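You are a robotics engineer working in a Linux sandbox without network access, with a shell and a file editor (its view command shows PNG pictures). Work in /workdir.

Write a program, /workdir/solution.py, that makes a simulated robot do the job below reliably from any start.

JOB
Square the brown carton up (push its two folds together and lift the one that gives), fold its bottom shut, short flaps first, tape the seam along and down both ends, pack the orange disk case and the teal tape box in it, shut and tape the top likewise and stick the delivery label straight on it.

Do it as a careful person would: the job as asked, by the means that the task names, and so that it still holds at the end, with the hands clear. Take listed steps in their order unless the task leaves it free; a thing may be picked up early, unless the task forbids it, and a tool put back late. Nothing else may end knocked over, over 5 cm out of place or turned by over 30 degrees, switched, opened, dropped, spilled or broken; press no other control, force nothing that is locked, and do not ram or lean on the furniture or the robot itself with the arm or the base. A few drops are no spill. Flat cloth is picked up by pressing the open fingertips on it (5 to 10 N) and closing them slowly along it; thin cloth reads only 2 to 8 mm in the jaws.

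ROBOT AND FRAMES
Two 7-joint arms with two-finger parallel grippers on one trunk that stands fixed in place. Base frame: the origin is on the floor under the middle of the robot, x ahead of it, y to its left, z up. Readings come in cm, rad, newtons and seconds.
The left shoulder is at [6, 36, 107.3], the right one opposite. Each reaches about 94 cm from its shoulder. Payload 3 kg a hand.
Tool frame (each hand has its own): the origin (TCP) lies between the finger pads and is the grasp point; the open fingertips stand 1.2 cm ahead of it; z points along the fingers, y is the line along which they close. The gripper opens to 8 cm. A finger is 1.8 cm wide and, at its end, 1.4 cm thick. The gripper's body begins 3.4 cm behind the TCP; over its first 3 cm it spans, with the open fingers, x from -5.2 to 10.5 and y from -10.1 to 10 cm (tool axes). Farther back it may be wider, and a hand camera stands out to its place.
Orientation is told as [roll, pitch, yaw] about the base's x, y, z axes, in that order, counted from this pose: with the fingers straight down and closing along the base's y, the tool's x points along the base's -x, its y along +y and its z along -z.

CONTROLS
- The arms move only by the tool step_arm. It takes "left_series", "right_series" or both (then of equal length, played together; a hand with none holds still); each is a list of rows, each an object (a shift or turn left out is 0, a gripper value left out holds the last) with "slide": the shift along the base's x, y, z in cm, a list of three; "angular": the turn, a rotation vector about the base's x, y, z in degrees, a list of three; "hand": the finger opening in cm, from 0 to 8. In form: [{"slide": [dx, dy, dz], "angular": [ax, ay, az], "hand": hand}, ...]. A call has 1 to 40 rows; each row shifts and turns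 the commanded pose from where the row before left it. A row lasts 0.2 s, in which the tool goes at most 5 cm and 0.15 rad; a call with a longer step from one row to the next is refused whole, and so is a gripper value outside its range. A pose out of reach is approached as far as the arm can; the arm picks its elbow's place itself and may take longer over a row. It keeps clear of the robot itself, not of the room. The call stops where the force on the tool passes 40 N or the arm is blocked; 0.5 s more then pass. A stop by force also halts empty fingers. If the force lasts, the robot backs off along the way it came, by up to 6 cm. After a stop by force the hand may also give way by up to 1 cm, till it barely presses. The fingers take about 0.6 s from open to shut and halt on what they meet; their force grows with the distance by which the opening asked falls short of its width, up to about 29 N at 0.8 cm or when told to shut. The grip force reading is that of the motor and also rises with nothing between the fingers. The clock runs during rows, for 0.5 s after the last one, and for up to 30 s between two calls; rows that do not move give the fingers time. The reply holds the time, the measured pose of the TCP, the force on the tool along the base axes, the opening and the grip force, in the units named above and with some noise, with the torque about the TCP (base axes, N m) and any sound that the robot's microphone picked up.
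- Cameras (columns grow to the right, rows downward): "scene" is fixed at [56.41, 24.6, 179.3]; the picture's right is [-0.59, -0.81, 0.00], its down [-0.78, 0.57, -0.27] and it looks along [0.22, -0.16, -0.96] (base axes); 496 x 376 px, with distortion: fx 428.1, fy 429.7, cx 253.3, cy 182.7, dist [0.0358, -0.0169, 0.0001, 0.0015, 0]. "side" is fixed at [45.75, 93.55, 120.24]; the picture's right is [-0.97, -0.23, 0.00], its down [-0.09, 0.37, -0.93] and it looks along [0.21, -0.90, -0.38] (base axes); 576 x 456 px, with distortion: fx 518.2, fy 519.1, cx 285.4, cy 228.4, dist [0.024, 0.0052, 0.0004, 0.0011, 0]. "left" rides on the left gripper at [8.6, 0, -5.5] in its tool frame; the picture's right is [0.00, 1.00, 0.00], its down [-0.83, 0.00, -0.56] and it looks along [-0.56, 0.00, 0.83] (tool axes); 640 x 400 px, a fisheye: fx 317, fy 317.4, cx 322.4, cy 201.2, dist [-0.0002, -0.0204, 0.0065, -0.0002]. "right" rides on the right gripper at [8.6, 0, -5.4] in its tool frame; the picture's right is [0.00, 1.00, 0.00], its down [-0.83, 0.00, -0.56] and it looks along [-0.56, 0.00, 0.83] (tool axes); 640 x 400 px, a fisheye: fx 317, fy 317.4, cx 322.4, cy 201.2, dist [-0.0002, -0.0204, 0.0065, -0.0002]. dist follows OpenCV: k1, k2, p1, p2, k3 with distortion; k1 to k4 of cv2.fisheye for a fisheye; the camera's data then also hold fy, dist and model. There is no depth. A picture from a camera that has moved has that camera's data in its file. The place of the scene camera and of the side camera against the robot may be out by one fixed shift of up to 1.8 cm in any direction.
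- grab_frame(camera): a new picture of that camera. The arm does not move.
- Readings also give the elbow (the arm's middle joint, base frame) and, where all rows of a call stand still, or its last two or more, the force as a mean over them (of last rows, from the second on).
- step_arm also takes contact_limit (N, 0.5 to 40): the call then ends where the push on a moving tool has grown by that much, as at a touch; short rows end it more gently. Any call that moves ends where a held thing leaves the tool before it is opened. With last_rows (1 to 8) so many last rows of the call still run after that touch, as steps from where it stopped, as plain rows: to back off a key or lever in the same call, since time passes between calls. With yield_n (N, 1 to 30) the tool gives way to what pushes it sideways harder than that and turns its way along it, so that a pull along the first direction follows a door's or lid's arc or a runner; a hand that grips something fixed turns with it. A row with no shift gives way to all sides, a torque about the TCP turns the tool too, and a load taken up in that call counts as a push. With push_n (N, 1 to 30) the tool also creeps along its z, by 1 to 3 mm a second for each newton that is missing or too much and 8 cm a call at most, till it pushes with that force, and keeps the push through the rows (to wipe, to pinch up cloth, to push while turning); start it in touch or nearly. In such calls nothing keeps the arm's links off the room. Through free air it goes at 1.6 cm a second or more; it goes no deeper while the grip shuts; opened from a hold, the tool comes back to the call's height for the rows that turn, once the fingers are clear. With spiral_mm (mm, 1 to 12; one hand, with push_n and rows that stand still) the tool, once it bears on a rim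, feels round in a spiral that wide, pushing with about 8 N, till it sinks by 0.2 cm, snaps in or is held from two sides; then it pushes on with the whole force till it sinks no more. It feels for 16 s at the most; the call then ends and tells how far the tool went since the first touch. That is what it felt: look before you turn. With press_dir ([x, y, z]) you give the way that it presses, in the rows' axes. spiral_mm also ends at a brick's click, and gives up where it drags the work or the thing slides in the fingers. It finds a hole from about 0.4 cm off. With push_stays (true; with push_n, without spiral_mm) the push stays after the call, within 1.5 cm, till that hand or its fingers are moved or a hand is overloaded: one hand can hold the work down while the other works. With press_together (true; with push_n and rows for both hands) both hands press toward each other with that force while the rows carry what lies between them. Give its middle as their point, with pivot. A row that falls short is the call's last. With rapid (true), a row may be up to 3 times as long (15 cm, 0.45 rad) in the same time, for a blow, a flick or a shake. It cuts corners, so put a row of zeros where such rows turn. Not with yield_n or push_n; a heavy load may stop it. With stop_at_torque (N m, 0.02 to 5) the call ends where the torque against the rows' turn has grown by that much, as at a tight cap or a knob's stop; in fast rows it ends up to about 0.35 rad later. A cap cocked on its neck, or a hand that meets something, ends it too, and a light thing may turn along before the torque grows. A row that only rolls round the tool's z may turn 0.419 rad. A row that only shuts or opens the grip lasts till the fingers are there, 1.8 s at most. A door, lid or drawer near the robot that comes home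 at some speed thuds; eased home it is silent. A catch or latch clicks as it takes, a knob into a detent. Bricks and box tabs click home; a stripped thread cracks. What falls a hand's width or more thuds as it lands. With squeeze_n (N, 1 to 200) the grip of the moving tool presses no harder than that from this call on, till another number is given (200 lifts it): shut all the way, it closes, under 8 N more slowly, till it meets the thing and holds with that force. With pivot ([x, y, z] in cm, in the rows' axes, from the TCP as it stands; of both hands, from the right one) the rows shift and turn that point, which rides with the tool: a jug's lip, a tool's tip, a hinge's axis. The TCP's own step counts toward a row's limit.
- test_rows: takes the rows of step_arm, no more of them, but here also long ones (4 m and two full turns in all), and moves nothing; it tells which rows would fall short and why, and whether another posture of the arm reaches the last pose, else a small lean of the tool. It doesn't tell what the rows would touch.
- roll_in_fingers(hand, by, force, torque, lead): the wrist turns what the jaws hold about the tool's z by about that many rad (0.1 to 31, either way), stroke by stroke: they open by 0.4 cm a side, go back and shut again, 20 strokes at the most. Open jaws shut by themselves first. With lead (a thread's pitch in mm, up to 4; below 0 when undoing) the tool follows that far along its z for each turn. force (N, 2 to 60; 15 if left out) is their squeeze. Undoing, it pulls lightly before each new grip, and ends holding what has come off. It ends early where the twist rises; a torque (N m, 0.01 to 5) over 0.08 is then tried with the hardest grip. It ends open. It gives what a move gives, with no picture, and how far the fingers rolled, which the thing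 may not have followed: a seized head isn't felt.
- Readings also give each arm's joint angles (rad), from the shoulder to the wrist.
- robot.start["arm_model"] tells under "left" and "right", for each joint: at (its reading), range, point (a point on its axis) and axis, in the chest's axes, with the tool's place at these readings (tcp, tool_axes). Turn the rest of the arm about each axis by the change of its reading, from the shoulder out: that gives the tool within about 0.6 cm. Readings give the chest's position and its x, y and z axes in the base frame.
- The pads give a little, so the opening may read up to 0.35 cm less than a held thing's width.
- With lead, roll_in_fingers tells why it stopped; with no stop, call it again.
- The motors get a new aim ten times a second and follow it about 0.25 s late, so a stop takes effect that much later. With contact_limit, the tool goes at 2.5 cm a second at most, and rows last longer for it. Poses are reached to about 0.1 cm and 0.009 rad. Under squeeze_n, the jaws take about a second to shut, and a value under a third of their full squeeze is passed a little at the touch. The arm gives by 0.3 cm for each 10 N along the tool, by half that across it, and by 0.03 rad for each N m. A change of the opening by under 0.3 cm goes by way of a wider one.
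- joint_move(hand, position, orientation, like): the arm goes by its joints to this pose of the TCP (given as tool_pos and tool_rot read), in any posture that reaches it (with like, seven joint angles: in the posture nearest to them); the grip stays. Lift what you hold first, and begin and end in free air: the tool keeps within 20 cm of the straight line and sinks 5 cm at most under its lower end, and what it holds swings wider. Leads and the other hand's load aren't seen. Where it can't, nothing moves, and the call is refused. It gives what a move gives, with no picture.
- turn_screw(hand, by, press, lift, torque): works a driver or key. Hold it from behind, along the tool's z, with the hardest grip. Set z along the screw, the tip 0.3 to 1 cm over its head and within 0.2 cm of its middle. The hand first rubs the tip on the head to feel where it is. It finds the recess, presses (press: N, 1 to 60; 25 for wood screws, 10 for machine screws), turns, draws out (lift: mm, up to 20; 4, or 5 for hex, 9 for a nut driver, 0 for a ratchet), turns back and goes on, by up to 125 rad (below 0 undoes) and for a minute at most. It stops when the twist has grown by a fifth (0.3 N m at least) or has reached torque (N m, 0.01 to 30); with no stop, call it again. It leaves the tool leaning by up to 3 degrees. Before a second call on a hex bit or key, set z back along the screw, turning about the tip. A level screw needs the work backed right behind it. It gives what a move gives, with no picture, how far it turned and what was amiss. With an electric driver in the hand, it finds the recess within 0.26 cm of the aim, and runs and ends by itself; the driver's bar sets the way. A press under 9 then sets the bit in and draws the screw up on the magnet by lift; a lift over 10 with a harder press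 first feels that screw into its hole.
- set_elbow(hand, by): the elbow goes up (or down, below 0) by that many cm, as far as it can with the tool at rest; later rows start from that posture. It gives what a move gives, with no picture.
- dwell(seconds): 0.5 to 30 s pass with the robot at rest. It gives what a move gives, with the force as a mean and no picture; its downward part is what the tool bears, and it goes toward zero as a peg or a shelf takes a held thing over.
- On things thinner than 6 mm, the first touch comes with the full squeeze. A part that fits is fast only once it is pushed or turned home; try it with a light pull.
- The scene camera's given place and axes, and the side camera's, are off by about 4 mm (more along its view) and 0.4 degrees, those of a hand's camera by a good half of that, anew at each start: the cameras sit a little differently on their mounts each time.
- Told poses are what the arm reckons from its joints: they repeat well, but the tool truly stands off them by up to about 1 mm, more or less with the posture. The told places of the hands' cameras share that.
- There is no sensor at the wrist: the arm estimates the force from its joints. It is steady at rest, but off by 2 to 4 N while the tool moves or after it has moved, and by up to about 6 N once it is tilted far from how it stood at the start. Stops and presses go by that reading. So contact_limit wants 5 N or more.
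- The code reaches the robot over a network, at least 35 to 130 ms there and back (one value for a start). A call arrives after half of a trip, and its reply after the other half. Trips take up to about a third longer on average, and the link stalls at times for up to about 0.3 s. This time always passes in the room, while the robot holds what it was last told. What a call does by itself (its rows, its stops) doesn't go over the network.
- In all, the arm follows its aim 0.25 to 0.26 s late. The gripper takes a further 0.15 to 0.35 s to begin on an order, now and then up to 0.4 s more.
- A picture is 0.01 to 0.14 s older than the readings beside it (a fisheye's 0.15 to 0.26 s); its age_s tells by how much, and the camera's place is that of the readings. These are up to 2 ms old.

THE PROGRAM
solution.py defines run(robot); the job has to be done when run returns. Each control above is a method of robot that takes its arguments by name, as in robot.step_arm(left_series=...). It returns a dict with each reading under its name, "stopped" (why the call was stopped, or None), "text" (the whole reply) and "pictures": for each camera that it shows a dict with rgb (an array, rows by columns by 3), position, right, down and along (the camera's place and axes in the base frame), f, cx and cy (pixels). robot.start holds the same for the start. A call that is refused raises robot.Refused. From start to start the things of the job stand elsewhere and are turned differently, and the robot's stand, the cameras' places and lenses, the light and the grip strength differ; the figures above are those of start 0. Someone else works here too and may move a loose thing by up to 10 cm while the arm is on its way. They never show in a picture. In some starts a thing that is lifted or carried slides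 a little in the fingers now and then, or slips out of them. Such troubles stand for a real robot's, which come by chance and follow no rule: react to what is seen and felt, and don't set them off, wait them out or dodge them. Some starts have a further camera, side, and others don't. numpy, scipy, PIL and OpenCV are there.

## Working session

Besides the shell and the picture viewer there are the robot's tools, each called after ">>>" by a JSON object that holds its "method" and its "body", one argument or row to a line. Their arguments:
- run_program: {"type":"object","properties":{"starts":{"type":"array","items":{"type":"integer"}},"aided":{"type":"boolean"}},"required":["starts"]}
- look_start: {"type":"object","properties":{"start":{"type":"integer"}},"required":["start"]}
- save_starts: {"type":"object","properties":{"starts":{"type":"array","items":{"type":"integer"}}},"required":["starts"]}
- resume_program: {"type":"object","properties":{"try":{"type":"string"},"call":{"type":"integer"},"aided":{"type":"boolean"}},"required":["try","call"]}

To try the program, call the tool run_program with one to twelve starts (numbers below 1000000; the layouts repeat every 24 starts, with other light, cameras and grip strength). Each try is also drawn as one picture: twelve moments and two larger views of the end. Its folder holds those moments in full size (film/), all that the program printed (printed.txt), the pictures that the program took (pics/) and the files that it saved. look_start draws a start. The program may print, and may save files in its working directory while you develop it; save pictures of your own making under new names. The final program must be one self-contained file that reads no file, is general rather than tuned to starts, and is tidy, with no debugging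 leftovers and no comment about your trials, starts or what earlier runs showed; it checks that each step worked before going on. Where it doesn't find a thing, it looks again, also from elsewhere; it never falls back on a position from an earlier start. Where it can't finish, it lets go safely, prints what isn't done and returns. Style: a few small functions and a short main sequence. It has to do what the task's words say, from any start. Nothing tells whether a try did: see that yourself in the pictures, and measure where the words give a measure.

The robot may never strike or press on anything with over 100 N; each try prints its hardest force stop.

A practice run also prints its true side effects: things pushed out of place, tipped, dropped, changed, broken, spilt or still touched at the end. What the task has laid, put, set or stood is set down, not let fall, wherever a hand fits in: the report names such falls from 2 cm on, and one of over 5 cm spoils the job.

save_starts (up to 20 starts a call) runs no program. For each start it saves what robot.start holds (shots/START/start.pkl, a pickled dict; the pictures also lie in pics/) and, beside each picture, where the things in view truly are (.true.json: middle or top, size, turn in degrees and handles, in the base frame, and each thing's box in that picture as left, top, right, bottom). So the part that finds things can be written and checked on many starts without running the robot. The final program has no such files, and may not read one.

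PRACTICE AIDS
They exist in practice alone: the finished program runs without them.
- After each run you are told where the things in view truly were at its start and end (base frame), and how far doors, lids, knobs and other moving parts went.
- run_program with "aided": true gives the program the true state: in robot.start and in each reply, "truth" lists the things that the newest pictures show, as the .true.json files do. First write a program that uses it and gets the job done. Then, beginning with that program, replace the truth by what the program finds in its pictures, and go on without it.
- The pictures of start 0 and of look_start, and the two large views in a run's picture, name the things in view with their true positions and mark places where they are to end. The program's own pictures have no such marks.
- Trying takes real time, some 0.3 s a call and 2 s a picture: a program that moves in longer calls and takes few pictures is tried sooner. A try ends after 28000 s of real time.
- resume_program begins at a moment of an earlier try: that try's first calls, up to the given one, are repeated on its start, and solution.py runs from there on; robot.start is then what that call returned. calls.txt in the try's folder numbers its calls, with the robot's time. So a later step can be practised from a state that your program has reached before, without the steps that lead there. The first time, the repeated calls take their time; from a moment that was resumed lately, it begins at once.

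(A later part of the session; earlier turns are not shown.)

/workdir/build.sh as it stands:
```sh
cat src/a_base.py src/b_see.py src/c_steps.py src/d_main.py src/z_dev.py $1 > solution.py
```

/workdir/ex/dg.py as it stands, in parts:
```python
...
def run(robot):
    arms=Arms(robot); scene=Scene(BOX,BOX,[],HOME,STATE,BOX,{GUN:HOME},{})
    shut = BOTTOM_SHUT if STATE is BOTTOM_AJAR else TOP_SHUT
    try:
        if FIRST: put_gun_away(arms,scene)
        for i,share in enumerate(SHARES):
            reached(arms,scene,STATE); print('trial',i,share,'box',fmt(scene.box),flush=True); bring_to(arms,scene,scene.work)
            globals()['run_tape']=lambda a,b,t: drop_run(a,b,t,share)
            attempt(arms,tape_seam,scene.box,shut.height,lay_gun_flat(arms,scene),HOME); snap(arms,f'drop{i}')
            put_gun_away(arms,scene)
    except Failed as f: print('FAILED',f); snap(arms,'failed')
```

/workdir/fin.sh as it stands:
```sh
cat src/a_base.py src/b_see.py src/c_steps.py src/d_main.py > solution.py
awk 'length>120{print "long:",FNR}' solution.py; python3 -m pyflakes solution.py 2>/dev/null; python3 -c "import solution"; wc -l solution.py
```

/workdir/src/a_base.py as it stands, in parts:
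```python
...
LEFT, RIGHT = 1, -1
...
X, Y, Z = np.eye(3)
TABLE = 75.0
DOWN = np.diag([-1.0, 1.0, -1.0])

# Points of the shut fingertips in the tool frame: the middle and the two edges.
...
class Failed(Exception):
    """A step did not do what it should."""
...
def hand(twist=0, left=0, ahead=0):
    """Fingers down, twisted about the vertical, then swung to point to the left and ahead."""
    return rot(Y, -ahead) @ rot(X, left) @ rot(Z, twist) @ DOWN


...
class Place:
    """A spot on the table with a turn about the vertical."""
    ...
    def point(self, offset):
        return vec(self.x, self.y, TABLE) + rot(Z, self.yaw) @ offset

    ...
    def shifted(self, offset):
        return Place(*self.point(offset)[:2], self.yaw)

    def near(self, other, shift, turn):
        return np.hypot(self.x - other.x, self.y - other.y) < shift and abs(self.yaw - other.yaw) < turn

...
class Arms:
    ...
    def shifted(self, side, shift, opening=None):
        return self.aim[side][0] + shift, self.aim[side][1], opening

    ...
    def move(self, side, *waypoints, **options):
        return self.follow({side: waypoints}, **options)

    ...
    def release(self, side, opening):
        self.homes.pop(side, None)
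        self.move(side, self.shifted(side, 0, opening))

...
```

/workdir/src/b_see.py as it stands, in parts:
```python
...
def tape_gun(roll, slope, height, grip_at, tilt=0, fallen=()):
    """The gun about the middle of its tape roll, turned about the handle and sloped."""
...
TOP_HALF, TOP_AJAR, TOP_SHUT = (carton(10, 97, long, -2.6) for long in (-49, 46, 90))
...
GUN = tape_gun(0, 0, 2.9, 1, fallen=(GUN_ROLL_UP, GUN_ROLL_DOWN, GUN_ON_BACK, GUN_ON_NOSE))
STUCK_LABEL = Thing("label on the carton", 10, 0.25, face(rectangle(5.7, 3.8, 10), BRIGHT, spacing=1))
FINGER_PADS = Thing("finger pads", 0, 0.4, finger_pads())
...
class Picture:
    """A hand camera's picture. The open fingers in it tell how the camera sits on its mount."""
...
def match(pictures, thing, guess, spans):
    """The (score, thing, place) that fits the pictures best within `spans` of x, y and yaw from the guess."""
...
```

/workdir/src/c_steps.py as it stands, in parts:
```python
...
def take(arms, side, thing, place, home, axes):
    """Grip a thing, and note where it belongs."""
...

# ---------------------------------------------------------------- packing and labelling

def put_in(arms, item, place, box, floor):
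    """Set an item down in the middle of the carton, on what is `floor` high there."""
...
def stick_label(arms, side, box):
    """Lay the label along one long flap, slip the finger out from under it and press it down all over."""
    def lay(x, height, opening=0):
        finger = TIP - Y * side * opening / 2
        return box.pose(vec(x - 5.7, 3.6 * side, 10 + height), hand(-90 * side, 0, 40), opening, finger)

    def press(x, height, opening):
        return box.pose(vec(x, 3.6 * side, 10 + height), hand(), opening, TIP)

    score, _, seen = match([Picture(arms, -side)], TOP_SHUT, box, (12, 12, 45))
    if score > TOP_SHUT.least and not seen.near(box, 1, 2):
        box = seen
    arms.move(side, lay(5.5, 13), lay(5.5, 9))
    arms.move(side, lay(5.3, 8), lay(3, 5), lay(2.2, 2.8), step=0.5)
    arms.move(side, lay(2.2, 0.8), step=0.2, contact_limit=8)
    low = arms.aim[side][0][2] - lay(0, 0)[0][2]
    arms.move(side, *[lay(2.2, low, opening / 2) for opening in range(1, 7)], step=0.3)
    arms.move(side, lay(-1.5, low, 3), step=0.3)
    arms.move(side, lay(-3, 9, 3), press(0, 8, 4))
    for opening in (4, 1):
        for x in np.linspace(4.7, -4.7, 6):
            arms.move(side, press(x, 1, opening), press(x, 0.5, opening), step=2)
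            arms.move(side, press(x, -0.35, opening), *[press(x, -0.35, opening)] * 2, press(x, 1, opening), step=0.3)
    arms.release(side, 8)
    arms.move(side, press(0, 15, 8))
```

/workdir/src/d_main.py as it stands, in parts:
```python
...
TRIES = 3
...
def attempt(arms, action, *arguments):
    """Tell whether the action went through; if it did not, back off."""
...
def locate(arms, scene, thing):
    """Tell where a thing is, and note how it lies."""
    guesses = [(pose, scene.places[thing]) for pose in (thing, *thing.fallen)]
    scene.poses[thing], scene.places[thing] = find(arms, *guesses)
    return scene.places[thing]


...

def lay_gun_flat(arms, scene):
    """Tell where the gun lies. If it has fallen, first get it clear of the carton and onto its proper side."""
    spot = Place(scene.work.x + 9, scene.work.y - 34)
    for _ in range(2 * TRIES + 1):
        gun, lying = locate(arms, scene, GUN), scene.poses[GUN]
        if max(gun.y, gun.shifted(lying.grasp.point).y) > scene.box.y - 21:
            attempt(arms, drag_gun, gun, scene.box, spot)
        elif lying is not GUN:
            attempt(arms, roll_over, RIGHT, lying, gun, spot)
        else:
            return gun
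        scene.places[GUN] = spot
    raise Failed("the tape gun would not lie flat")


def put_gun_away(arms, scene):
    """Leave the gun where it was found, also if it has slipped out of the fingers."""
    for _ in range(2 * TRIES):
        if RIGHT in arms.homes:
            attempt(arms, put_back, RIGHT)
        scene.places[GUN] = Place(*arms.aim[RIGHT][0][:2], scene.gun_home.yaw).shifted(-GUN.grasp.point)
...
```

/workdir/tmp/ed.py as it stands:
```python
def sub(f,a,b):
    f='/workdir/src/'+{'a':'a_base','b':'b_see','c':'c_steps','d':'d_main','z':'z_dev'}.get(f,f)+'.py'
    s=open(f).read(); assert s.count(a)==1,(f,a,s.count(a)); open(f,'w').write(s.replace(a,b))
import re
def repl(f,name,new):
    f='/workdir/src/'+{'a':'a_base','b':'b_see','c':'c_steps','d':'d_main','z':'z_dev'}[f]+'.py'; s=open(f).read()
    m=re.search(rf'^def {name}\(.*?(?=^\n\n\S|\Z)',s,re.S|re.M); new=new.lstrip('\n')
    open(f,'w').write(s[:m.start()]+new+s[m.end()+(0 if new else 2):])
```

View /workdir/tmp/o.png

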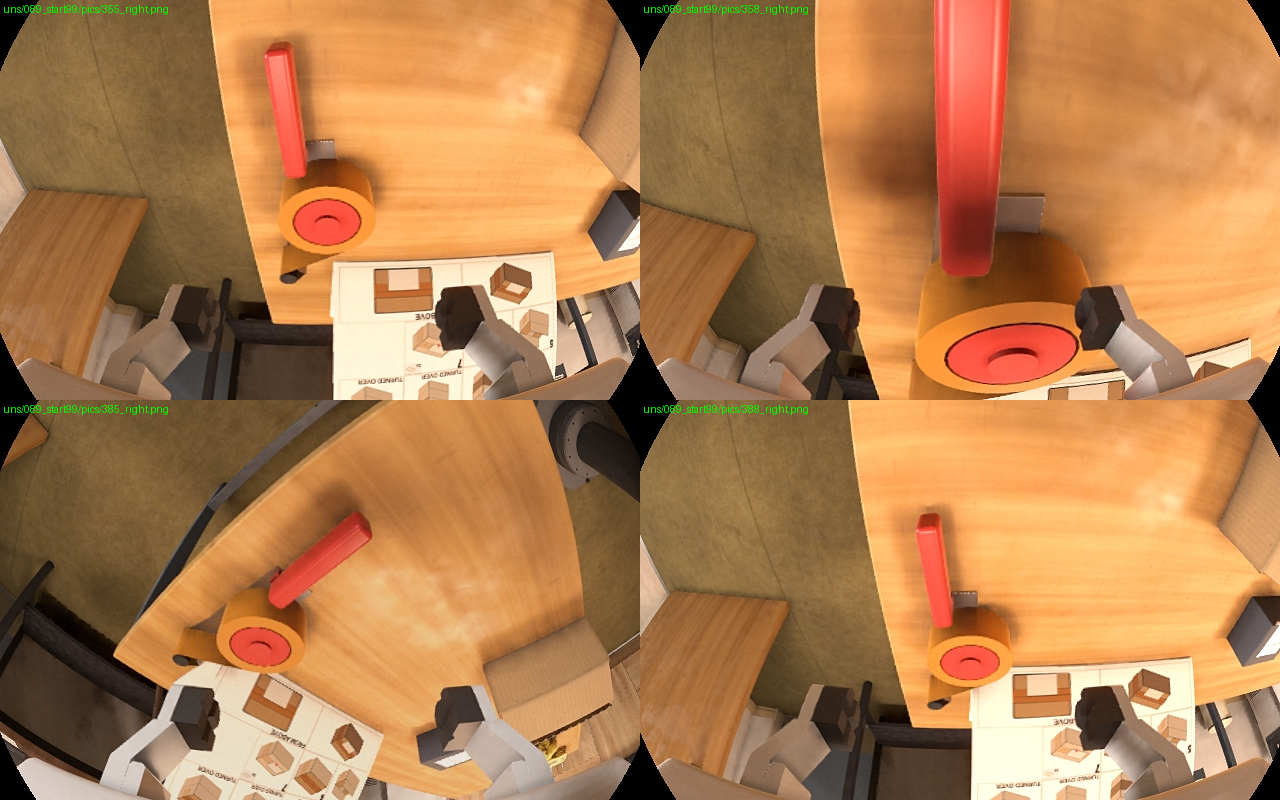

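```bash
cd /workdir/tmp; cat > e1.py <<'EOF'
from ed import *
sub('c','''    score, _, seen = match([Picture(arms, -side)], TOP_SHUT, box, (12, 12, 45))
    if score > TOP_SHUT.least and not seen.near(box, 1, 2):
        box = seen
''','')
sub('b','''STUCK_LABEL = ''','''GUN_BY_END = tape_gun(0, 0, 2.9, -7)
STUCK_LABEL = ''')
sub('a','''TABLE = 75.0
''','''TABLE = 75.0
RIGHT_SHOULDER, REACH = (6, -36), 79.5  # seen from above, with the fingers down at the table
''')
sub('c','''

# ---------------------------------------------------------------- packing and labelling''','''

def pull_gun(arms, gun, home):
    """Grip a gun that lies too far out by the end of its handle, and pull it home along the table."""
    take(arms, RIGHT, GUN_BY_END, gun, home, hand())
    arms.move(RIGHT, arms.homes[RIGHT], step=1)
    arms.release(RIGHT, 6)
    arms.move(RIGHT, arms.shifted(RIGHT, Z * 14), step=2)


# ---------------------------------------------------------------- packing and labelling''')
repl('d','lay_gun_flat','''
def lay_gun_flat(arms, scene):
    """Tell where the gun lies. If need be, first get it clear of the carton, onto its proper side and within reach."""
    spot = Place(scene.work.x + 9, scene.work.y - 34)
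    for _ in range(2 * TRIES + 1):
        gun, lying = locate(arms, scene, GUN), scene.poses[GUN]
        handle = gun.point(lying.grasp.point)
        scene.places[GUN] = spot
        if max(gun.y, handle[1]) > scene.box.y - 21:
            attempt(arms, drag_gun, gun, scene.box, spot)
        elif lying is not GUN:
            attempt(arms, roll_over, RIGHT, lying, gun, spot)
        elif np.linalg.norm(handle[:2] - RIGHT_SHOULDER) > REACH:
            scene.places[GUN] = scene.gun_home
            attempt(arms, pull_gun, gun, scene.gun_home)
        else:
            scene.places[GUN] = gun
            return gun
    raise Failed("the tape gun would not lie flat")
''')
EOF
python3 e1.py; cd ..; cat ex/dg.py > ex/t.py; echo "HOME=Place(86.6,-48.8,5.3); BOX=Place(63.5,-7.6); STATE=TOP_AJAR; FIRST=True; SHARES=()" >> ex/t.py; sh build.sh ex/t.py; python3 -c "import solution"; grep -n "scene.places\[GUN\]" src/d_main.py
```

```text
101:        scene.places[GUN] = spot
107:            scene.places[GUN] = scene.gun_home
110:            scene.places[GUN] = gun
120:        scene.places[GUN] = Place(*arms.aim[RIGHT][0][:2], scene.gun_home.yaw).shifted(-GUN.grasp.point)
123:        attempt(arms, take_gun, scene.places[GUN], scene.gun_home)
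```

```bash
cd /workdir/tmp; cat > e1.py <<'EOF'
from ed import *
repl('d','lay_gun_flat','''
def lay_gun_flat(arms, scene):
    """Tell where the gun lies. If need be, first get it clear of the carton, onto its proper side and within reach."""
    for _ in range(2 * TRIES + 1):
        gun, lying = locate(arms, scene, GUN), scene.poses[GUN]
        handle, goal = gun.point(lying.grasp.point), Place(scene.work.x + 9, scene.work.y - 34)
        if max(gun.y, handle[1]) > scene.box.y - 21:
            attempt(arms, drag_gun, gun, scene.box, goal)
        elif lying is not GUN:
            attempt(arms, roll_over, RIGHT, lying, gun, goal)
        elif np.linalg.norm(handle[:2] - RIGHT_SHOULDER) > REACH:
            goal = scene.gun_home
            attempt(arms, pull_gun, gun, goal)
        else:
            return gun
        scene.places[GUN] = goal
    raise Failed("the tape gun would not lie flat")
''')
EOF
python3 e1.py; cd ..; sh build.sh ex/t.py; python3 -c "import solution"
```

```text
(no output)
```

>>> {"method": "resume_program", "body": {
  "try": "089_start99",
  "call": 336
}}

```text
start 99: the program ran to its end; ended at 835 s after 29 calls; force stops 0; side effects: none; picture: runs/090_start99/film.png
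truly, at the start (base frame, cm): brown carton middle [67.8, -18.3, 75.2], turned -69.0 degrees; orange disk case middle [62.8, 6.3, 76.7], turned -111.0 degrees; brown carton inside top [63.9, -19.8, 82.8], turned -69.0 degrees; teal tape box middle [78.0, 5.2, 76.2], turned -174.0 degrees; delivery label middle [87.1, 7.2, 82.5], turned -87.0 degrees; brown carton back bottom flap middle [65.2, -35.4, 76.1], turned to 0.0 degrees (shut 90.0, open 0.0); brown carton right bottom flap middle [66.7, -38.1, 75.4], turned to -0.0 degrees (shut 90.0, open 0.0); brown carton front bottom flap middle [59.8, -21.5, 75.2], turned to 0.0 degrees (shut 90.0, open 0.0); brown carton back wall middle [73.3, -32.3, 76.1], turned to 178.0 degrees (shut 90.0, open 0.0); brown carton left bottom flap middle [59.0, -18.5, 75.8], turned to 0.0 degrees (shut 90.0, open 0.0); brown carton left wall middle [66.7, -15.5, 75.8], turned to 2.0 degrees (shut 90.0, open 0.0); brown carton back top flap middle [81.3, -29.1, 76.1], turned to 0.0 degrees (shut 90.0, open 0.0); brown carton front top flap middle [75.8, -15.2, 75.2], turned to 0.0 degrees (shut 90.0, open 0.0); brown carton left top flap middle [74.4, -12.5, 75.8], turned to 0.0 degrees (shut 90.0, open 0.0); red tape gun middle [82.1, -50.1, 77.9], turned 5.0 degrees; label feeder middle [89.7, 7.3, 78.7], turned -87.0 degrees
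truly, at the end (base frame, cm): brown carton middle [62.8, -15.2, 80.0], turned 173.0 degrees; orange disk case middle [63.6, -6.8, 77.1], turned 172.0 degrees; brown carton inside top [63.8, -7.6, 75.8], turned 173.0 degrees; teal tape box middle [63.6, -6.8, 80.0], turned -8.0 degrees; delivery label middle [87.1, 7.2, 82.5], turned -87.0 degrees; red tape gun middle [83.1, -49.9, 77.9], turned 6.0 degrees; brown carton front top flap middle [63.1, -12.3, 87.2], turned to 50.4 degrees (shut 90.0, open 0.0); brown carton back top flap middle [63.7, -2.9, 87.2], turned to 50.6 degrees (shut 90.0, open 0.0); brown carton back wall middle [64.1, 0.1, 80.0], turned to 92.5 degrees (shut 90.0, open 0.0); brown carton left top flap middle [70.3, -8.6, 83.7], turned to 100.0 degrees (shut 90.0, open 0.0); brown carton right top flap middle [56.6, -6.5, 84.0], turned to 96.1 degrees (shut 90.0, open 0.0)
truly, parts that move: brown carton back bottom flap turns from 90 (shut) to 0 (open) degrees: 0 at the start, 0 to 90.5 on the way, 90 at the end; brown carton right bottom flap turns from 90 (shut) to 0 (open) degrees: -0 at the start, -0 to 161.7 on the way, 92.4 at the end; brown carton front bottom flap turns from 90 (shut) to 0 (open) degrees: 0 at the start, -2 to 90.5 on the way, 90.1 at the end; brown carton back wall turns from 90 (shut) to 0 (open) degrees: 178 at the start, 45 to 178 on the way, 92.5 at the end; brown carton left bottom flap turns from 90 (shut) to 0 (open) degrees: 0 at the start, 0 to 163.3 on the way, 93.3 at the end; brown carton left wall turns from 90 (shut) to 0 (open) degrees: 2 at the start, 2 to 135 on the way, 87.5 at the end; brown carton back top flap turns from 90 (shut) to 0 (open) degrees: 0 at the start, -97.8 to 90.5 on the way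, 50.6 at the end; brown carton front top flap turns from 90 (shut) to 0 (open) degrees: 0 at the start, -98.5 to 90.6 on the way, 50.4 at the end
   #14 GUN 92.4 -48.5 5
   #29 GUN 86.6 -48.6 6
```

```bash
cd /workdir; sh fin.sh; cp solution.py tmp/final_v5.py; diff tmp/final_v3.py solution.py
```

```text
1076 solution.py
16a17
> RIGHT_SHOULDER, REACH = (6, -36), 79.5  # seen from above, with the fingers down at the table
315a317
> GUN_BY_END = tape_gun(0, 0, 2.9, -7)
784a787,794
> def pull_gun(arms, gun, home):
>     """Grip a gun that lies too far out by the end of its handle, and pull it home along the table."""
>     take(arms, RIGHT, GUN_BY_END, gun, home, hand())
>     arms.move(RIGHT, arms.homes[RIGHT], step=1)
>     arms.release(RIGHT, 6)
>     arms.move(RIGHT, arms.shifted(RIGHT, Z * 14), step=2)
> 
> 
804a815
>     arms.call("set_elbow", hand=NAMES[side], by=8)  # keeps the wrist off the carton
931,932c942
<     """Tell where the gun lies. If it has fallen, first get it clear of the carton and onto its proper side."""
<     spot = Place(scene.work.x + 9, scene.work.y - 34)
---
>     """Tell where the gun lies. If need be, first get it clear of the carton, onto its proper side and within reach."""
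935,936c945,947
<         if max(gun.y, gun.shifted(lying.grasp.point).y) > scene.box.y - 21:
<             attempt(arms, drag_gun, gun, scene.box, spot)
---
>         handle, goal = gun.point(lying.grasp.point), Place(scene.work.x + 9, scene.work.y - 34)
>         if max(gun.y, handle[1]) > scene.box.y - 21:
>             attempt(arms, drag_gun, gun, scene.box, goal)
938c949,952
<             attempt(arms, roll_over, RIGHT, lying, gun, spot)
---
>             attempt(arms, roll_over, RIGHT, lying, gun, goal)
>         elif np.linalg.norm(handle[:2] - RIGHT_SHOULDER) > REACH:
>             goal = scene.gun_home
>             attempt(arms, pull_gun, gun, goal)
941c955
<         scene.places[GUN] = spot
---
>         scene.places[GUN] = goal
```

>>> {"method": "run_program", "body": {
  "starts": [120,121,122,123,124,125,126,127,128,129,130,131]
}}

```text
start 120: the program ran to its end; ended at 1004 s after 437 calls; force stops 0; side effects: none; picture: runs/091_start120/film.png
truly, at the start (base frame, cm): brown carton middle [73.2, 9.9, 75.2], turned -125.0 degrees; orange disk case middle [58.1, 30.1, 76.7], turned 95.0 degrees; brown carton inside top [69.7, 12.3, 82.8], turned -125.0 degrees; teal tape box middle [72.7, 38.5, 76.2], turned -149.0 degrees; delivery label middle [89.5, 28.2, 82.5], turned -103.0 degrees; brown carton right bottom flap middle [56.1, -0.2, 75.4], turned to -0.0 degrees (shut 90.0, open 0.0); brown carton back bottom flap middle [57.5, 2.5, 76.1], turned to 0.0 degrees (shut 90.0, open 0.0); brown carton back wall middle [64.6, -2.4, 76.1], turned to 178.0 degrees (shut 90.0, open 0.0); brown carton back top flap middle [71.7, -7.4, 76.1], turned to 0.0 degrees (shut 90.0, open 0.0); brown carton front bottom flap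 middle [66.1, 14.8, 75.2], turned to 0.0 degrees (shut 90.0, open 0.0); brown carton left bottom flap middle [68.1, 17.1, 75.8], turned to 0.0 degrees (shut 90.0, open 0.0); brown carton left wall middle [74.9, 12.4, 75.8], turned to 2.0 degrees (shut 90.0, open 0.0); brown carton front top flap middle [80.3, 5.0, 75.2], turned to 0.0 degrees (shut 90.0, open 0.0); brown carton left top flap middle [81.7, 7.6, 75.8], turned to 0.0 degrees (shut 90.0, open 0.0); red tape gun middle [80.2, -25.8, 77.9], turned 7.0 degrees
truly, at the end (base frame, cm): brown carton middle [65.4, -4.9, 80.0], turned -180.0 degrees; orange disk case middle [65.0, 3.6, 77.1], turned 0.0 degrees; brown carton inside top [65.4, 2.8, 75.8], turned -180.0 degrees; teal tape box middle [65.0, 3.6, 80.0], turned -180.0 degrees; delivery label middle [69.4, 9.8, 84.8], turned 0.0 degrees; brown carton right top flap middle [58.2, 2.9, 83.9], turned to 97.5 degrees (shut 90.0, open 0.0); brown carton front top flap middle [65.4, -1.1, 84.8], turned to 90.4 degrees (shut 90.0, open 0.0); brown carton right wall middle [54.4, 2.7, 80.0], turned to 87.4 degrees (shut 90.0, open 0.0); brown carton back top flap middle [64.7, 6.6, 84.8], turned to 90.3 degrees (shut 90.0, open 0.0)
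truly, parts that move: brown carton right bottom flap turns from 90 (shut) to 0 (open) degrees: -0 at the start, -0 to 165.5 on the way, 94.2 at the end; brown carton back bottom flap turns from 90 (shut) to 0 (open) degrees: 0 at the start, 0 to 90.5 on the way, 89.9 at the end; brown carton back wall turns from 90 (shut) to 0 (open) degrees: 178 at the start, 45 to 178 on the way, 92.6 at the end; brown carton back top flap turns from 90 (shut) to 0 (open) degrees: 0 at the start, -99.1 to 90.5 on the way, 90.3 at the end; brown carton front bottom flap turns from 90 (shut) to 0 (open) degrees: 0 at the start, -2 to 90.5 on the way, 89.9 at the end; brown carton left bottom flap turns from 90 (shut) to 0 (open) degrees: 0 at the start, 0 to 162.9 on the way, 89.8 at the end; brown carton left wall turns from 90 (shut) to 0 (open) degrees: 2 at the start, 2 to 135 on the way, 87.4 at the end; brown carton front top flap turns from 90 (shut) to 0 (open) degrees: 0 at the start, -98.1 to 90.5 on the way, 90.4 at the end
Stopped: the delivery label is not to be seen. Not done: stick the label on.

start 121: the program ran to its end; ended at 911 s after 387 calls; force stops 0; side effects: none; picture: runs/091_start121/film.png
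truly, at the start (base frame, cm): brown carton middle [70.5, 6.5, 75.2], turned -90.0 degrees; orange disk case middle [57.6, 32.0, 76.7], turned -157.0 degrees; brown carton inside top [66.3, 6.5, 82.8], turned -90.0 degrees; teal tape box middle [69.7, 31.3, 76.2], turned 49.0 degrees; delivery label middle [89.5, 27.5, 82.5], turned -90.0 degrees; brown carton back bottom flap middle [61.9, -8.5, 76.1], turned to 0.0 degrees (shut 90.0, open 0.0); brown carton right bottom flap middle [62.3, -11.5, 75.4], turned to -0.0 degrees (shut 90.0, open 0.0); brown carton front bottom flap middle [61.9, 6.5, 75.2], turned to 0.0 degrees (shut 90.0, open 0.0); brown carton left bottom flap middle [62.3, 9.5, 75.8], turned to 0.0 degrees (shut 90.0, open 0.0); brown carton back wall middle [70.5, -8.5, 76.1], turned to 178.0 degrees (shut 90.0, open 0.0); brown carton right wall middle [70.5, -11.5, 75.4], turned to 2.0 degrees (shut 90.0, open 0.0); brown carton left wall middle [70.5, 9.5, 75.8], turned to 2.0 degrees (shut 90.0, open 0.0); brown carton back top flap middle [79.1, -8.5, 76.1], turned to 0.0 degrees (shut 90.0, open 0.0); brown carton right top flap middle [78.7, -11.5, 75.4], turned to -0.0 degrees (shut 90.0, open 0.0); brown carton front top flap middle [79.1, 6.5, 75.2], turned to 0.0 degrees (shut 90.0, open 0.0); brown carton left top flap middle [78.7, 9.5, 75.8], turned to 0.0 degrees (shut 90.0, open 0.0)
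truly, at the end (base frame, cm): brown carton middle [66.3, -7.4, 80.0], turned -178.0 degrees; orange disk case middle [65.6, 1.2, 77.2], turned 2.0 degrees; brown carton inside top [66.0, 0.2, 75.8], turned -178.0 degrees; teal tape box middle [65.3, 1.3, 80.1], turned 2.0 degrees; delivery label middle [65.5, 3.8, 85.0], turned -87.0 degrees; brown carton back top flap middle [65.2, 4.1, 84.8], turned to 90.4 degrees (shut 90.0, open 0.0); brown carton front top flap middle [66.1, -3.6, 84.8], turned to 90.5 degrees (shut 90.0, open 0.0); brown carton right top flap middle [58.7, 0.1, 84.0], turned to 97.0 degrees (shut 90.0, open 0.0); brown carton back wall middle [65.0, 7.9, 80.0], turned to 92.6 degrees (shut 90.0, open 0.0); brown carton right wall middle [55.0, -0.2, 80.0], turned to 87.4 degrees (shut 90.0, open 0.0); brown carton left top flap middle [72.6, 0.4, 83.7], turned to 100.4 degrees (shut 90.0, open 0.0); brown carton right bottom flap middle [58.8, 0.1, 75.8], turned to 92.8 degrees (shut 90.0, open 0.0); brown carton back bottom flap middle [65.2, 4.1, 75.2], turned to 90.0 degrees (shut 90.0, open 0.0); brown carton front bottom flap middle [66.1, -3.6, 75.2], turned to 90.0 degrees (shut 90.0, open 0.0); brown carton left wall middle [76.3, 0.7, 80.0], turned to 87.4 degrees (shut 90.0, open 0.0); brown carton left bottom flap middle [72.5, 0.4, 75.5], turned to 89.7 degrees (shut 90.0, open 0.0)
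truly, parts that move: brown carton back bottom flap turns from 90 (shut) to 0 (open) degrees: 0 at the start, 0 to 90.5 on the way, 90 at the end; brown carton right bottom flap turns from 90 (shut) to 0 (open) degrees: -0 at the start, -0 to 162.2 on the way, 92.8 at the end; brown carton front bottom flap turns from 90 (shut) to 0 (open) degrees: 0 at the start, -2 to 90.5 on the way, 90 at the end; brown carton left bottom flap turns from 90 (shut) to 0 (open) degrees: 0 at the start, 0 to 164.5 on the way, 89.7 at the end; brown carton back wall turns from 90 (shut) to 0 (open) degrees: 178 at the start, 45 to 178 on the way, 92.6 at the end; brown carton right wall turns from 90 (shut) to 0 (open) degrees: 2 at the start, 2 to 135 on the way, 87.4 at the end; brown carton left wall turns from 90 (shut) to 0 (open) degrees: 2 at the start, 2 to 135 on the way, 87.4 at the end; brown carton back top flap turns from 90 (shut) to 0 (open) degrees: 0 at the start, -99.1 to 90.5 on the way, 90.4 at the end

start 122: the program ran to its end; ended at 905 s after 391 calls; force stops 0; side effects: none; picture: runs/091_start122/film.png
truly, at the start (base frame, cm): orange disk case middle [68.5, 14.1, 76.7], turned 100.0 degrees; brown carton inside top [70.7, -10.1, 82.8], turned -109.0 degrees; teal tape box middle [80.3, 10.9, 76.2], turned -23.0 degrees; delivery label middle [92.0, 9.9, 82.5], turned -120.0 degrees; brown carton back bottom flap middle [61.8, -22.9, 76.1], turned to 0.0 degrees (shut 90.0, open 0.0); brown carton right bottom flap middle [61.2, -25.9, 75.4], turned to -0.0 degrees (shut 90.0, open 0.0); brown carton back wall middle [69.9, -25.7, 76.1], turned to 178.0 degrees (shut 90.0, open 0.0); brown carton right wall middle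 [69.0, -28.5, 75.4], turned to 2.0 degrees (shut 90.0, open 0.0); brown carton front bottom flap middle [66.5, -8.7, 75.2], turned to 0.0 degrees (shut 90.0, open 0.0); brown carton left bottom flap middle [67.9, -6.0, 75.8], turned to 0.0 degrees (shut 90.0, open 0.0); brown carton back top flap middle [78.1, -28.4, 76.1], turned to 0.0 degrees (shut 90.0, open 0.0); brown carton left wall middle [75.7, -8.6, 75.8], turned to 2.0 degrees (shut 90.0, open 0.0); brown carton front top flap middle [82.9, -14.2, 75.2], turned to 0.0 degrees (shut 90.0, open 0.0); brown carton left top flap middle [83.5, -11.2, 75.8], turned to 0.0 degrees (shut 90.0, open 0.0); red tape gun middle [70.9, -48.3, 77.9], turned 14.0 degrees
truly, at the end (base frame, cm): brown carton middle [65.5, -14.9, 80.0], turned -180.0 degrees; orange disk case middle [65.2, -6.3, 77.2], turned 0.0 degrees; brown carton inside top [65.4, -7.3, 75.8], turned -180.0 degrees; teal tape box middle [65.1, -6.2, 80.1], turned -180.0 degrees; delivery label middle [64.9, -3.7, 85.0], turned -90.0 degrees; brown carton back top flap middle [64.7, -3.4, 84.8], turned to 90.4 degrees (shut 90.0, open 0.0); brown carton front top flap middle [65.4, -11.1, 84.8], turned to 90.4 degrees (shut 90.0, open 0.0); brown carton right top flap middle [58.2, -7.2, 84.0], turned to 96.8 degrees (shut 90.0, open 0.0); brown carton back wall middle [64.7, 0.4, 80.0], turned to 92.6 degrees (shut 90.0, open 0.0); brown carton right wall middle [54.4, -7.3, 80.0], turned to 87.4 degrees (shut 90.0, open 0.0); brown carton left top flap middle [72.0, -7.3, 83.7], turned to 100.3 degrees (shut 90.0, open 0.0); brown carton right bottom flap middle [58.2, -7.2, 75.8], turned to 94.2 degrees (shut 90.0, open 0.0); brown carton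 back bottom flap middle [64.7, -3.4, 75.2], turned to 90.0 degrees (shut 90.0, open 0.0); brown carton left wall middle [75.8, -7.1, 80.0], turned to 87.4 degrees (shut 90.0, open 0.0); brown carton left bottom flap middle [72.0, -7.3, 75.5], turned to 89.7 degrees (shut 90.0, open 0.0); red tape gun middle [71.4, -48.5, 77.9], turned 14.0 degrees
truly, parts that move: brown carton back bottom flap turns from 90 (shut) to 0 (open) degrees: 0 at the start, 0 to 90.5 on the way, 90 at the end; brown carton right bottom flap turns from 90 (shut) to 0 (open) degrees: -0 at the start, -0 to 164.7 on the way, 94.2 at the end; brown carton back wall turns from 90 (shut) to 0 (open) degrees: 178 at the start, 45 to 178 on the way, 92.6 at the end; brown carton right wall turns from 90 (shut) to 0 (open) degrees: 2 at the start, 2 to 135 on the way, 87.4 at the end; brown carton front bottom flap turns from 90 (shut) to 0 (open) degrees: 0 at the start, -2 to 90.5 on the way, 90 at the end; brown carton left bottom flap turns from 90 (shut) to 0 (open) degrees: 0 at the start, 0 to 162.9 on the way, 89.7 at the end; brown carton back top flap turns from 90 (shut) to 0 (open) degrees: 0 at the start, -99 to 90.5 on the way, 90.4 at the end; brown carton left wall turns from 90 (shut) to 0 (open) degrees: 2 at the start, 2 to 135 on the way, 87.4 at the end

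start 123: the program ran to its end; ended at 1049 s after 447 calls; force stops 0; side effects: none; picture: runs/091_start123/film.png
truly, at the start (base frame, cm): brown carton middle [67.8, -18.3, 75.2], turned -69.0 degrees; orange disk case middle [62.8, 6.3, 76.7], turned -111.0 degrees; brown carton inside top [63.9, -19.8, 82.8], turned -69.0 degrees; teal tape box middle [78.0, 5.2, 76.2], turned -174.0 degrees; delivery label middle [87.1, 7.2, 82.5], turned -87.0 degrees; brown carton left bottom flap middle [59.0, -18.5, 75.8], turned to 0.0 degrees (shut 90.0, open 0.0); brown carton front bottom flap middle [59.8, -21.5, 75.2], turned to 0.0 degrees (shut 90.0, open 0.0); brown carton back bottom flap middle [65.2, -35.4, 76.1], turned to 0.0 degrees (shut 90.0, open 0.0); brown carton left wall middle [66.7, -15.5, 75.8], turned to 2.0 degrees (shut 90.0, open 0.0); brown carton left top flap middle [74.4, -12.5, 75.8], turned to 0.0 degrees (shut 90.0, open 0.0); brown carton right bottom flap middle [66.7, -38.1, 75.4], turned to -0.0 degrees (shut 90.0, open 0.0); label feeder middle [89.7, 7.3, 78.7], turned -87.0 degrees; brown carton back wall middle [73.3, -32.3, 76.1], turned to 178.0 degrees (shut 90.0, open 0.0); brown carton front top flap middle [75.8, -15.2, 75.2], turned to 0.0 degrees (shut 90.0, open 0.0); brown carton right wall middle [74.4, -35.1, 75.4], turned to 2.0 degrees (shut 90.0, open 0.0)
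truly, at the end (base frame, cm): brown carton middle [65.7, -14.5, 80.0], turned -180.0 degrees; orange disk case middle [65.3, -6.0, 77.2], turned 179.0 degrees; brown carton inside top [65.7, -6.9, 75.8], turned -180.0 degrees; teal tape box middle [65.1, -6.0, 80.1], turned 2.0 degrees; delivery label middle [65.2, -3.2, 85.0], turned -89.0 degrees; brown carton back top flap middle [65.0, -3.0, 84.8], turned to 90.4 degrees (shut 90.0, open 0.0); brown carton front top flap middle [65.7, -10.7, 84.8], turned to 90.5 degrees (shut 90.0, open 0.0); brown carton right top flap middle [58.5, -6.7, 83.9], turned to 98.3 degrees (shut 90.0, open 0.0); brown carton back wall middle [65.0, 0.8, 80.0], turned to 92.6 degrees (shut 90.0, open 0.0); brown carton right wall middle [54.7, -6.9, 80.0], turned to 87.4 degrees (shut 90.0, open 0.0); brown carton left top flap middle [72.3, -7.0, 83.8], turned to 99.6 degrees (shut 90.0, open 0.0); brown carton right bottom flap middle [58.5, -6.7, 75.7], turned to 91.8 degrees (shut 90.0, open 0.0); brown carton back bottom flap middle [65.0, -3.0, 75.2], turned to 90.0 degrees (shut 90.0, open 0.0); brown carton front bottom flap middle [65.7, -10.7, 75.2], turned to 90.0 degrees (shut 90.0, open 0.0); brown carton left wall middle [76.1, -6.8, 80.0], turned to 87.4 degrees (shut 90.0, open 0.0); brown carton left bottom flap middle [72.2, -7.0, 75.5], turned to 89.7 degrees (shut 90.0, open 0.0)
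truly, parts that move: brown carton left bottom flap turns from 90 (shut) to 0 (open) degrees: 0 at the start, 0 to 165.5 on the way, 89.7 at the end; brown carton front bottom flap turns from 90 (shut) to 0 (open) degrees: 0 at the start, -2.1 to 90.5 on the way, 90 at the end; brown carton back bottom flap turns from 90 (shut) to 0 (open) degrees: 0 at the start, 0 to 90.5 on the way, 90 at the end; brown carton left wall turns from 90 (shut) to 0 (open) degrees: 2 at the start, 2 to 135 on the way, 87.4 at the end; brown carton left top flap turns from 90 (shut) to 0 (open) degrees: 0 at the start, -49.8 to 167.8 on the way, 99.6 at the end; brown carton right bottom flap turns from 90 (shut) to 0 (open) degrees: -0 at the start, -0 to 163.7 on the way, 91.8 at the end; brown carton back wall turns from 90 (shut) to 0 (open) degrees: 178 at the start, 45 to 178 on the way, 92.6 at the end; brown carton front top flap turns from 90 (shut) to 0 (open) degrees: 0 at the start, -98.8 to 90.6 on the way, 90.5 at the end
tape_seam: stopped in row 7 (right hand): the held thing left the tool; the commanded pose is now the measured one

start 124: the program ran to its end; ended at 1004 s after 425 calls; force stops 0; side effects: none; picture: runs/091_start124/film.png
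truly, at the start (base frame, cm): brown carton middle [70.3, -12.7, 75.2], turned -62.0 degrees; orange disk case middle [61.5, 6.6, 76.7], turned 76.0 degrees; brown carton inside top [66.6, -14.7, 82.8], turned -62.0 degrees; teal tape box middle [65.2, 16.6, 76.2], turned -12.0 degrees; delivery label middle [87.0, 8.3, 82.5], turned -77.0 degrees; brown carton back bottom flap middle [69.7, -30.0, 76.1], turned to 0.0 degrees (shut 90.0, open 0.0); brown carton front bottom flap middle [62.7, -16.8, 75.2], turned to 0.0 degrees (shut 90.0, open 0.0); brown carton left bottom flap middle [61.6, -13.9, 75.8], turned to 0.0 degrees (shut 90.0, open 0.0); brown carton right bottom flap middle [71.5, -32.5, 75.4], turned to -0.0 degrees (shut 90.0, open 0.0); label feeder middle [89.6, 8.9, 78.7], turned -77.0 degrees; brown carton left top flap middle [76.2, -6.2, 75.8], turned to 0.0 degrees (shut 90.0, open 0.0); red tape gun middle [70.0, -46.7, 77.9], turned 1.0 degrees; brown carton left wall middle [68.9, -10.1, 75.8], turned to 2.0 degrees (shut 90.0, open 0.0); brown carton back wall middle [77.4, -26.0, 76.1], turned to 178.0 degrees (shut 90.0, open 0.0); brown carton front top flap middle [77.9, -8.7, 75.2], turned to 0.0 degrees (shut 90.0, open 0.0)
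truly, at the end (base frame, cm): brown carton middle [65.5, -18.5, 80.0], turned -180.0 degrees; orange disk case middle [65.0, -10.0, 77.1], turned 0.0 degrees; brown carton inside top [65.5, -10.9, 75.8], turned -180.0 degrees; teal tape box middle [65.1, -10.0, 80.0], turned -179.0 degrees; delivery label middle [65.1, -7.2, 85.0], turned -90.0 degrees; brown carton back top flap middle [64.8, -7.0, 84.8], turned to 90.3 degrees (shut 90.0, open 0.0); brown carton front top flap middle [65.5, -14.7, 84.8], turned to 90.4 degrees (shut 90.0, open 0.0); brown carton right top flap middle [58.3, -10.8, 84.0], turned to 96.9 degrees (shut 90.0, open 0.0); brown carton back wall middle [64.8, -3.2, 80.0], turned to 92.6 degrees (shut 90.0, open 0.0); brown carton right wall middle [54.5, -10.9, 80.0], turned to 87.4 degrees (shut 90.0, open 0.0); brown carton left top flap middle [72.1, -11.0, 83.8], turned to 99.5 degrees (shut 90.0, open 0.0); brown carton right bottom flap middle [58.3, -10.8, 75.8], turned to 93.6 degrees (shut 90.0, open 0.0); brown carton back bottom flap middle [64.8, -7.0, 75.2], turned to 89.9 degrees (shut 90.0, open 0.0); brown carton front bottom flap middle [65.5, -14.7, 75.2], turned to 89.9 degrees (shut 90.0, open 0.0); brown carton left wall middle [75.8, -10.8, 80.0], turned to 87.4 degrees (shut 90.0, open 0.0); brown carton left bottom flap middle [72.0, -11.0, 75.8], turned to 93.3 degrees (shut 90.0, open 0.0)
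truly, parts that move: brown carton back bottom flap turns from 90 (shut) to 0 (open) degrees: 0 at the start, 0 to 90.5 on the way, 89.9 at the end; brown carton front bottom flap turns from 90 (shut) to 0 (open) degrees: 0 at the start, -2.1 to 90.5 on the way, 89.9 at the end; brown carton left bottom flap turns from 90 (shut) to 0 (open) degrees: 0 at the start, 0 to 162.9 on the way, 93.3 at the end; brown carton right bottom flap turns from 90 (shut) to 0 (open) degrees: -0 at the start, -0 to 163.7 on the way, 93.6 at the end; brown carton left top flap turns from 90 (shut) to 0 (open) degrees: 0 at the start, -50.6 to 167.6 on the way, 99.5 at the end; brown carton left wall turns from 90 (shut) to 0 (open) degrees: 2 at the start, 2 to 135 on the way, 87.4 at the end; brown carton back wall turns from 90 (shut) to 0 (open) degrees: 178 at the start, 45 to 178 on the way, 92.6 at the end; brown carton front top flap turns from 90 (shut) to 0 (open) degrees: 0 at the start, -98.6 to 90.6 on the way, 90.4 at the end
slide: the fingertips met nothing

start 125: the program ran to its end; ended at 934 s after 389 calls; force stops 0; side effects: none; picture: runs/091_start125/film.png
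truly, at the start (base frame, cm): brown carton middle [65.8, -7.1, 75.2], turned -60.0 degrees; orange disk case middle [59.6, 12.2, 76.7], turned -75.0 degrees; brown carton inside top [62.1, -9.2, 82.8], turned -60.0 degrees; teal tape box middle [80.8, 11.1, 76.2], turned 7.0 degrees; delivery label middle [90.1, 17.7, 82.5], turned -79.0 degrees; brown carton back bottom flap middle [65.9, -24.4, 76.1], turned to 0.0 degrees (shut 90.0, open 0.0); brown carton right bottom flap middle [67.8, -26.8, 75.4], turned to -0.0 degrees (shut 90.0, open 0.0); brown carton back wall middle [73.3, -20.0, 76.1], turned to 178.0 degrees (shut 90.0, open 0.0); brown carton right wall middle [74.9, -22.6, 75.4], turned to 2.0 degrees (shut 90.0, open 0.0); brown carton front bottom flap middle [58.3, -11.5, 75.2], turned to 0.0 degrees (shut 90.0, open 0.0); brown carton left bottom flap middle [57.1, -8.7, 75.8], turned to 0.0 degrees (shut 90.0, open 0.0); red tape gun middle [79.4, -37.2, 77.9], turned 11.0 degrees; brown carton left wall middle [64.2, -4.5, 75.8], turned to 2.0 degrees (shut 90.0, open 0.0); brown carton back top flap middle [80.8, -15.6, 76.1], turned to 0.0 degrees (shut 90.0, open 0.0); brown carton front top flap middle [73.2, -2.7, 75.2], turned to 0.0 degrees (shut 90.0, open 0.0); brown carton left top flap middle [71.3, -0.3, 75.8], turned to 0.0 degrees (shut 90.0, open 0.0)
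truly, at the end (base frame, cm): brown carton middle [65.9, -14.8, 80.0], turned -179.0 degrees; orange disk case middle [65.3, -6.5, 77.0], turned -179.0 degrees; brown carton inside top [65.7, -7.1, 75.8], turned -179.0 degrees; teal tape box middle [65.4, -6.3, 79.9], turned -178.0 degrees; delivery label middle [65.2, -3.7, 85.0], turned -89.0 degrees; brown carton back top flap middle [64.9, -3.3, 84.8], turned to 90.4 degrees (shut 90.0, open 0.0); brown carton front top flap middle [65.8, -11.0, 84.8], turned to 90.4 degrees (shut 90.0, open 0.0); brown carton right top flap middle [58.4, -7.2, 83.9], turned to 98.1 degrees (shut 90.0, open 0.0); brown carton back wall middle [64.8, 0.5, 80.0], turned to 92.6 degrees (shut 90.0, open 0.0); brown carton right wall middle [54.7, -7.4, 80.0], turned to 87.4 degrees (shut 90.0, open 0.0); brown carton left top flap middle [72.3, -7.1, 83.8], turned to 99.4 degrees (shut 90.0, open 0.0); brown carton right bottom flap middle [58.5, -7.2, 75.8], turned to 94.2 degrees (shut 90.0, open 0.0); brown carton back bottom flap middle [64.9, -3.3, 75.2], turned to 90.0 degrees (shut 90.0, open 0.0); brown carton front bottom flap middle [65.8, -11.0, 75.2], turned to 90.0 degrees (shut 90.0, open 0.0); brown carton left wall middle [76.0, -6.8, 80.0], turned to 87.4 degrees (shut 90.0, open 0.0); brown carton left bottom flap middle [72.2, -7.1, 75.8], turned to 93.5 degrees (shut 90.0, open 0.0)
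truly, parts that move: brown carton back bottom flap turns from 90 (shut) to 0 (open) degrees: 0 at the start, 0 to 90.5 on the way, 90 at the end; brown carton right bottom flap turns from 90 (shut) to 0 (open) degrees: -0 at the start, -0 to 164.4 on the way, 94.2 at the end; brown carton back wall turns from 90 (shut) to 0 (open) degrees: 178 at the start, 45 to 178 on the way, 92.6 at the end; brown carton right wall turns from 90 (shut) to 0 (open) degrees: 2 at the start, 2 to 135 on the way, 87.4 at the end; brown carton front bottom flap turns from 90 (shut) to 0 (open) degrees: 0 at the start, -2 to 90.5 on the way, 90 at the end; brown carton left bottom flap turns from 90 (shut) to 0 (open) degrees: 0 at the start, 0 to 162.7 on the way, 93.5 at the end; brown carton left wall turns from 90 (shut) to 0 (open) degrees: 2 at the start, 2 to 135 on the way, 87.4 at the end; brown carton back top flap turns from 90 (shut) to 0 (open) degrees: 0 at the start, -98.9 to 90.5 on the way, 90.4 at the end

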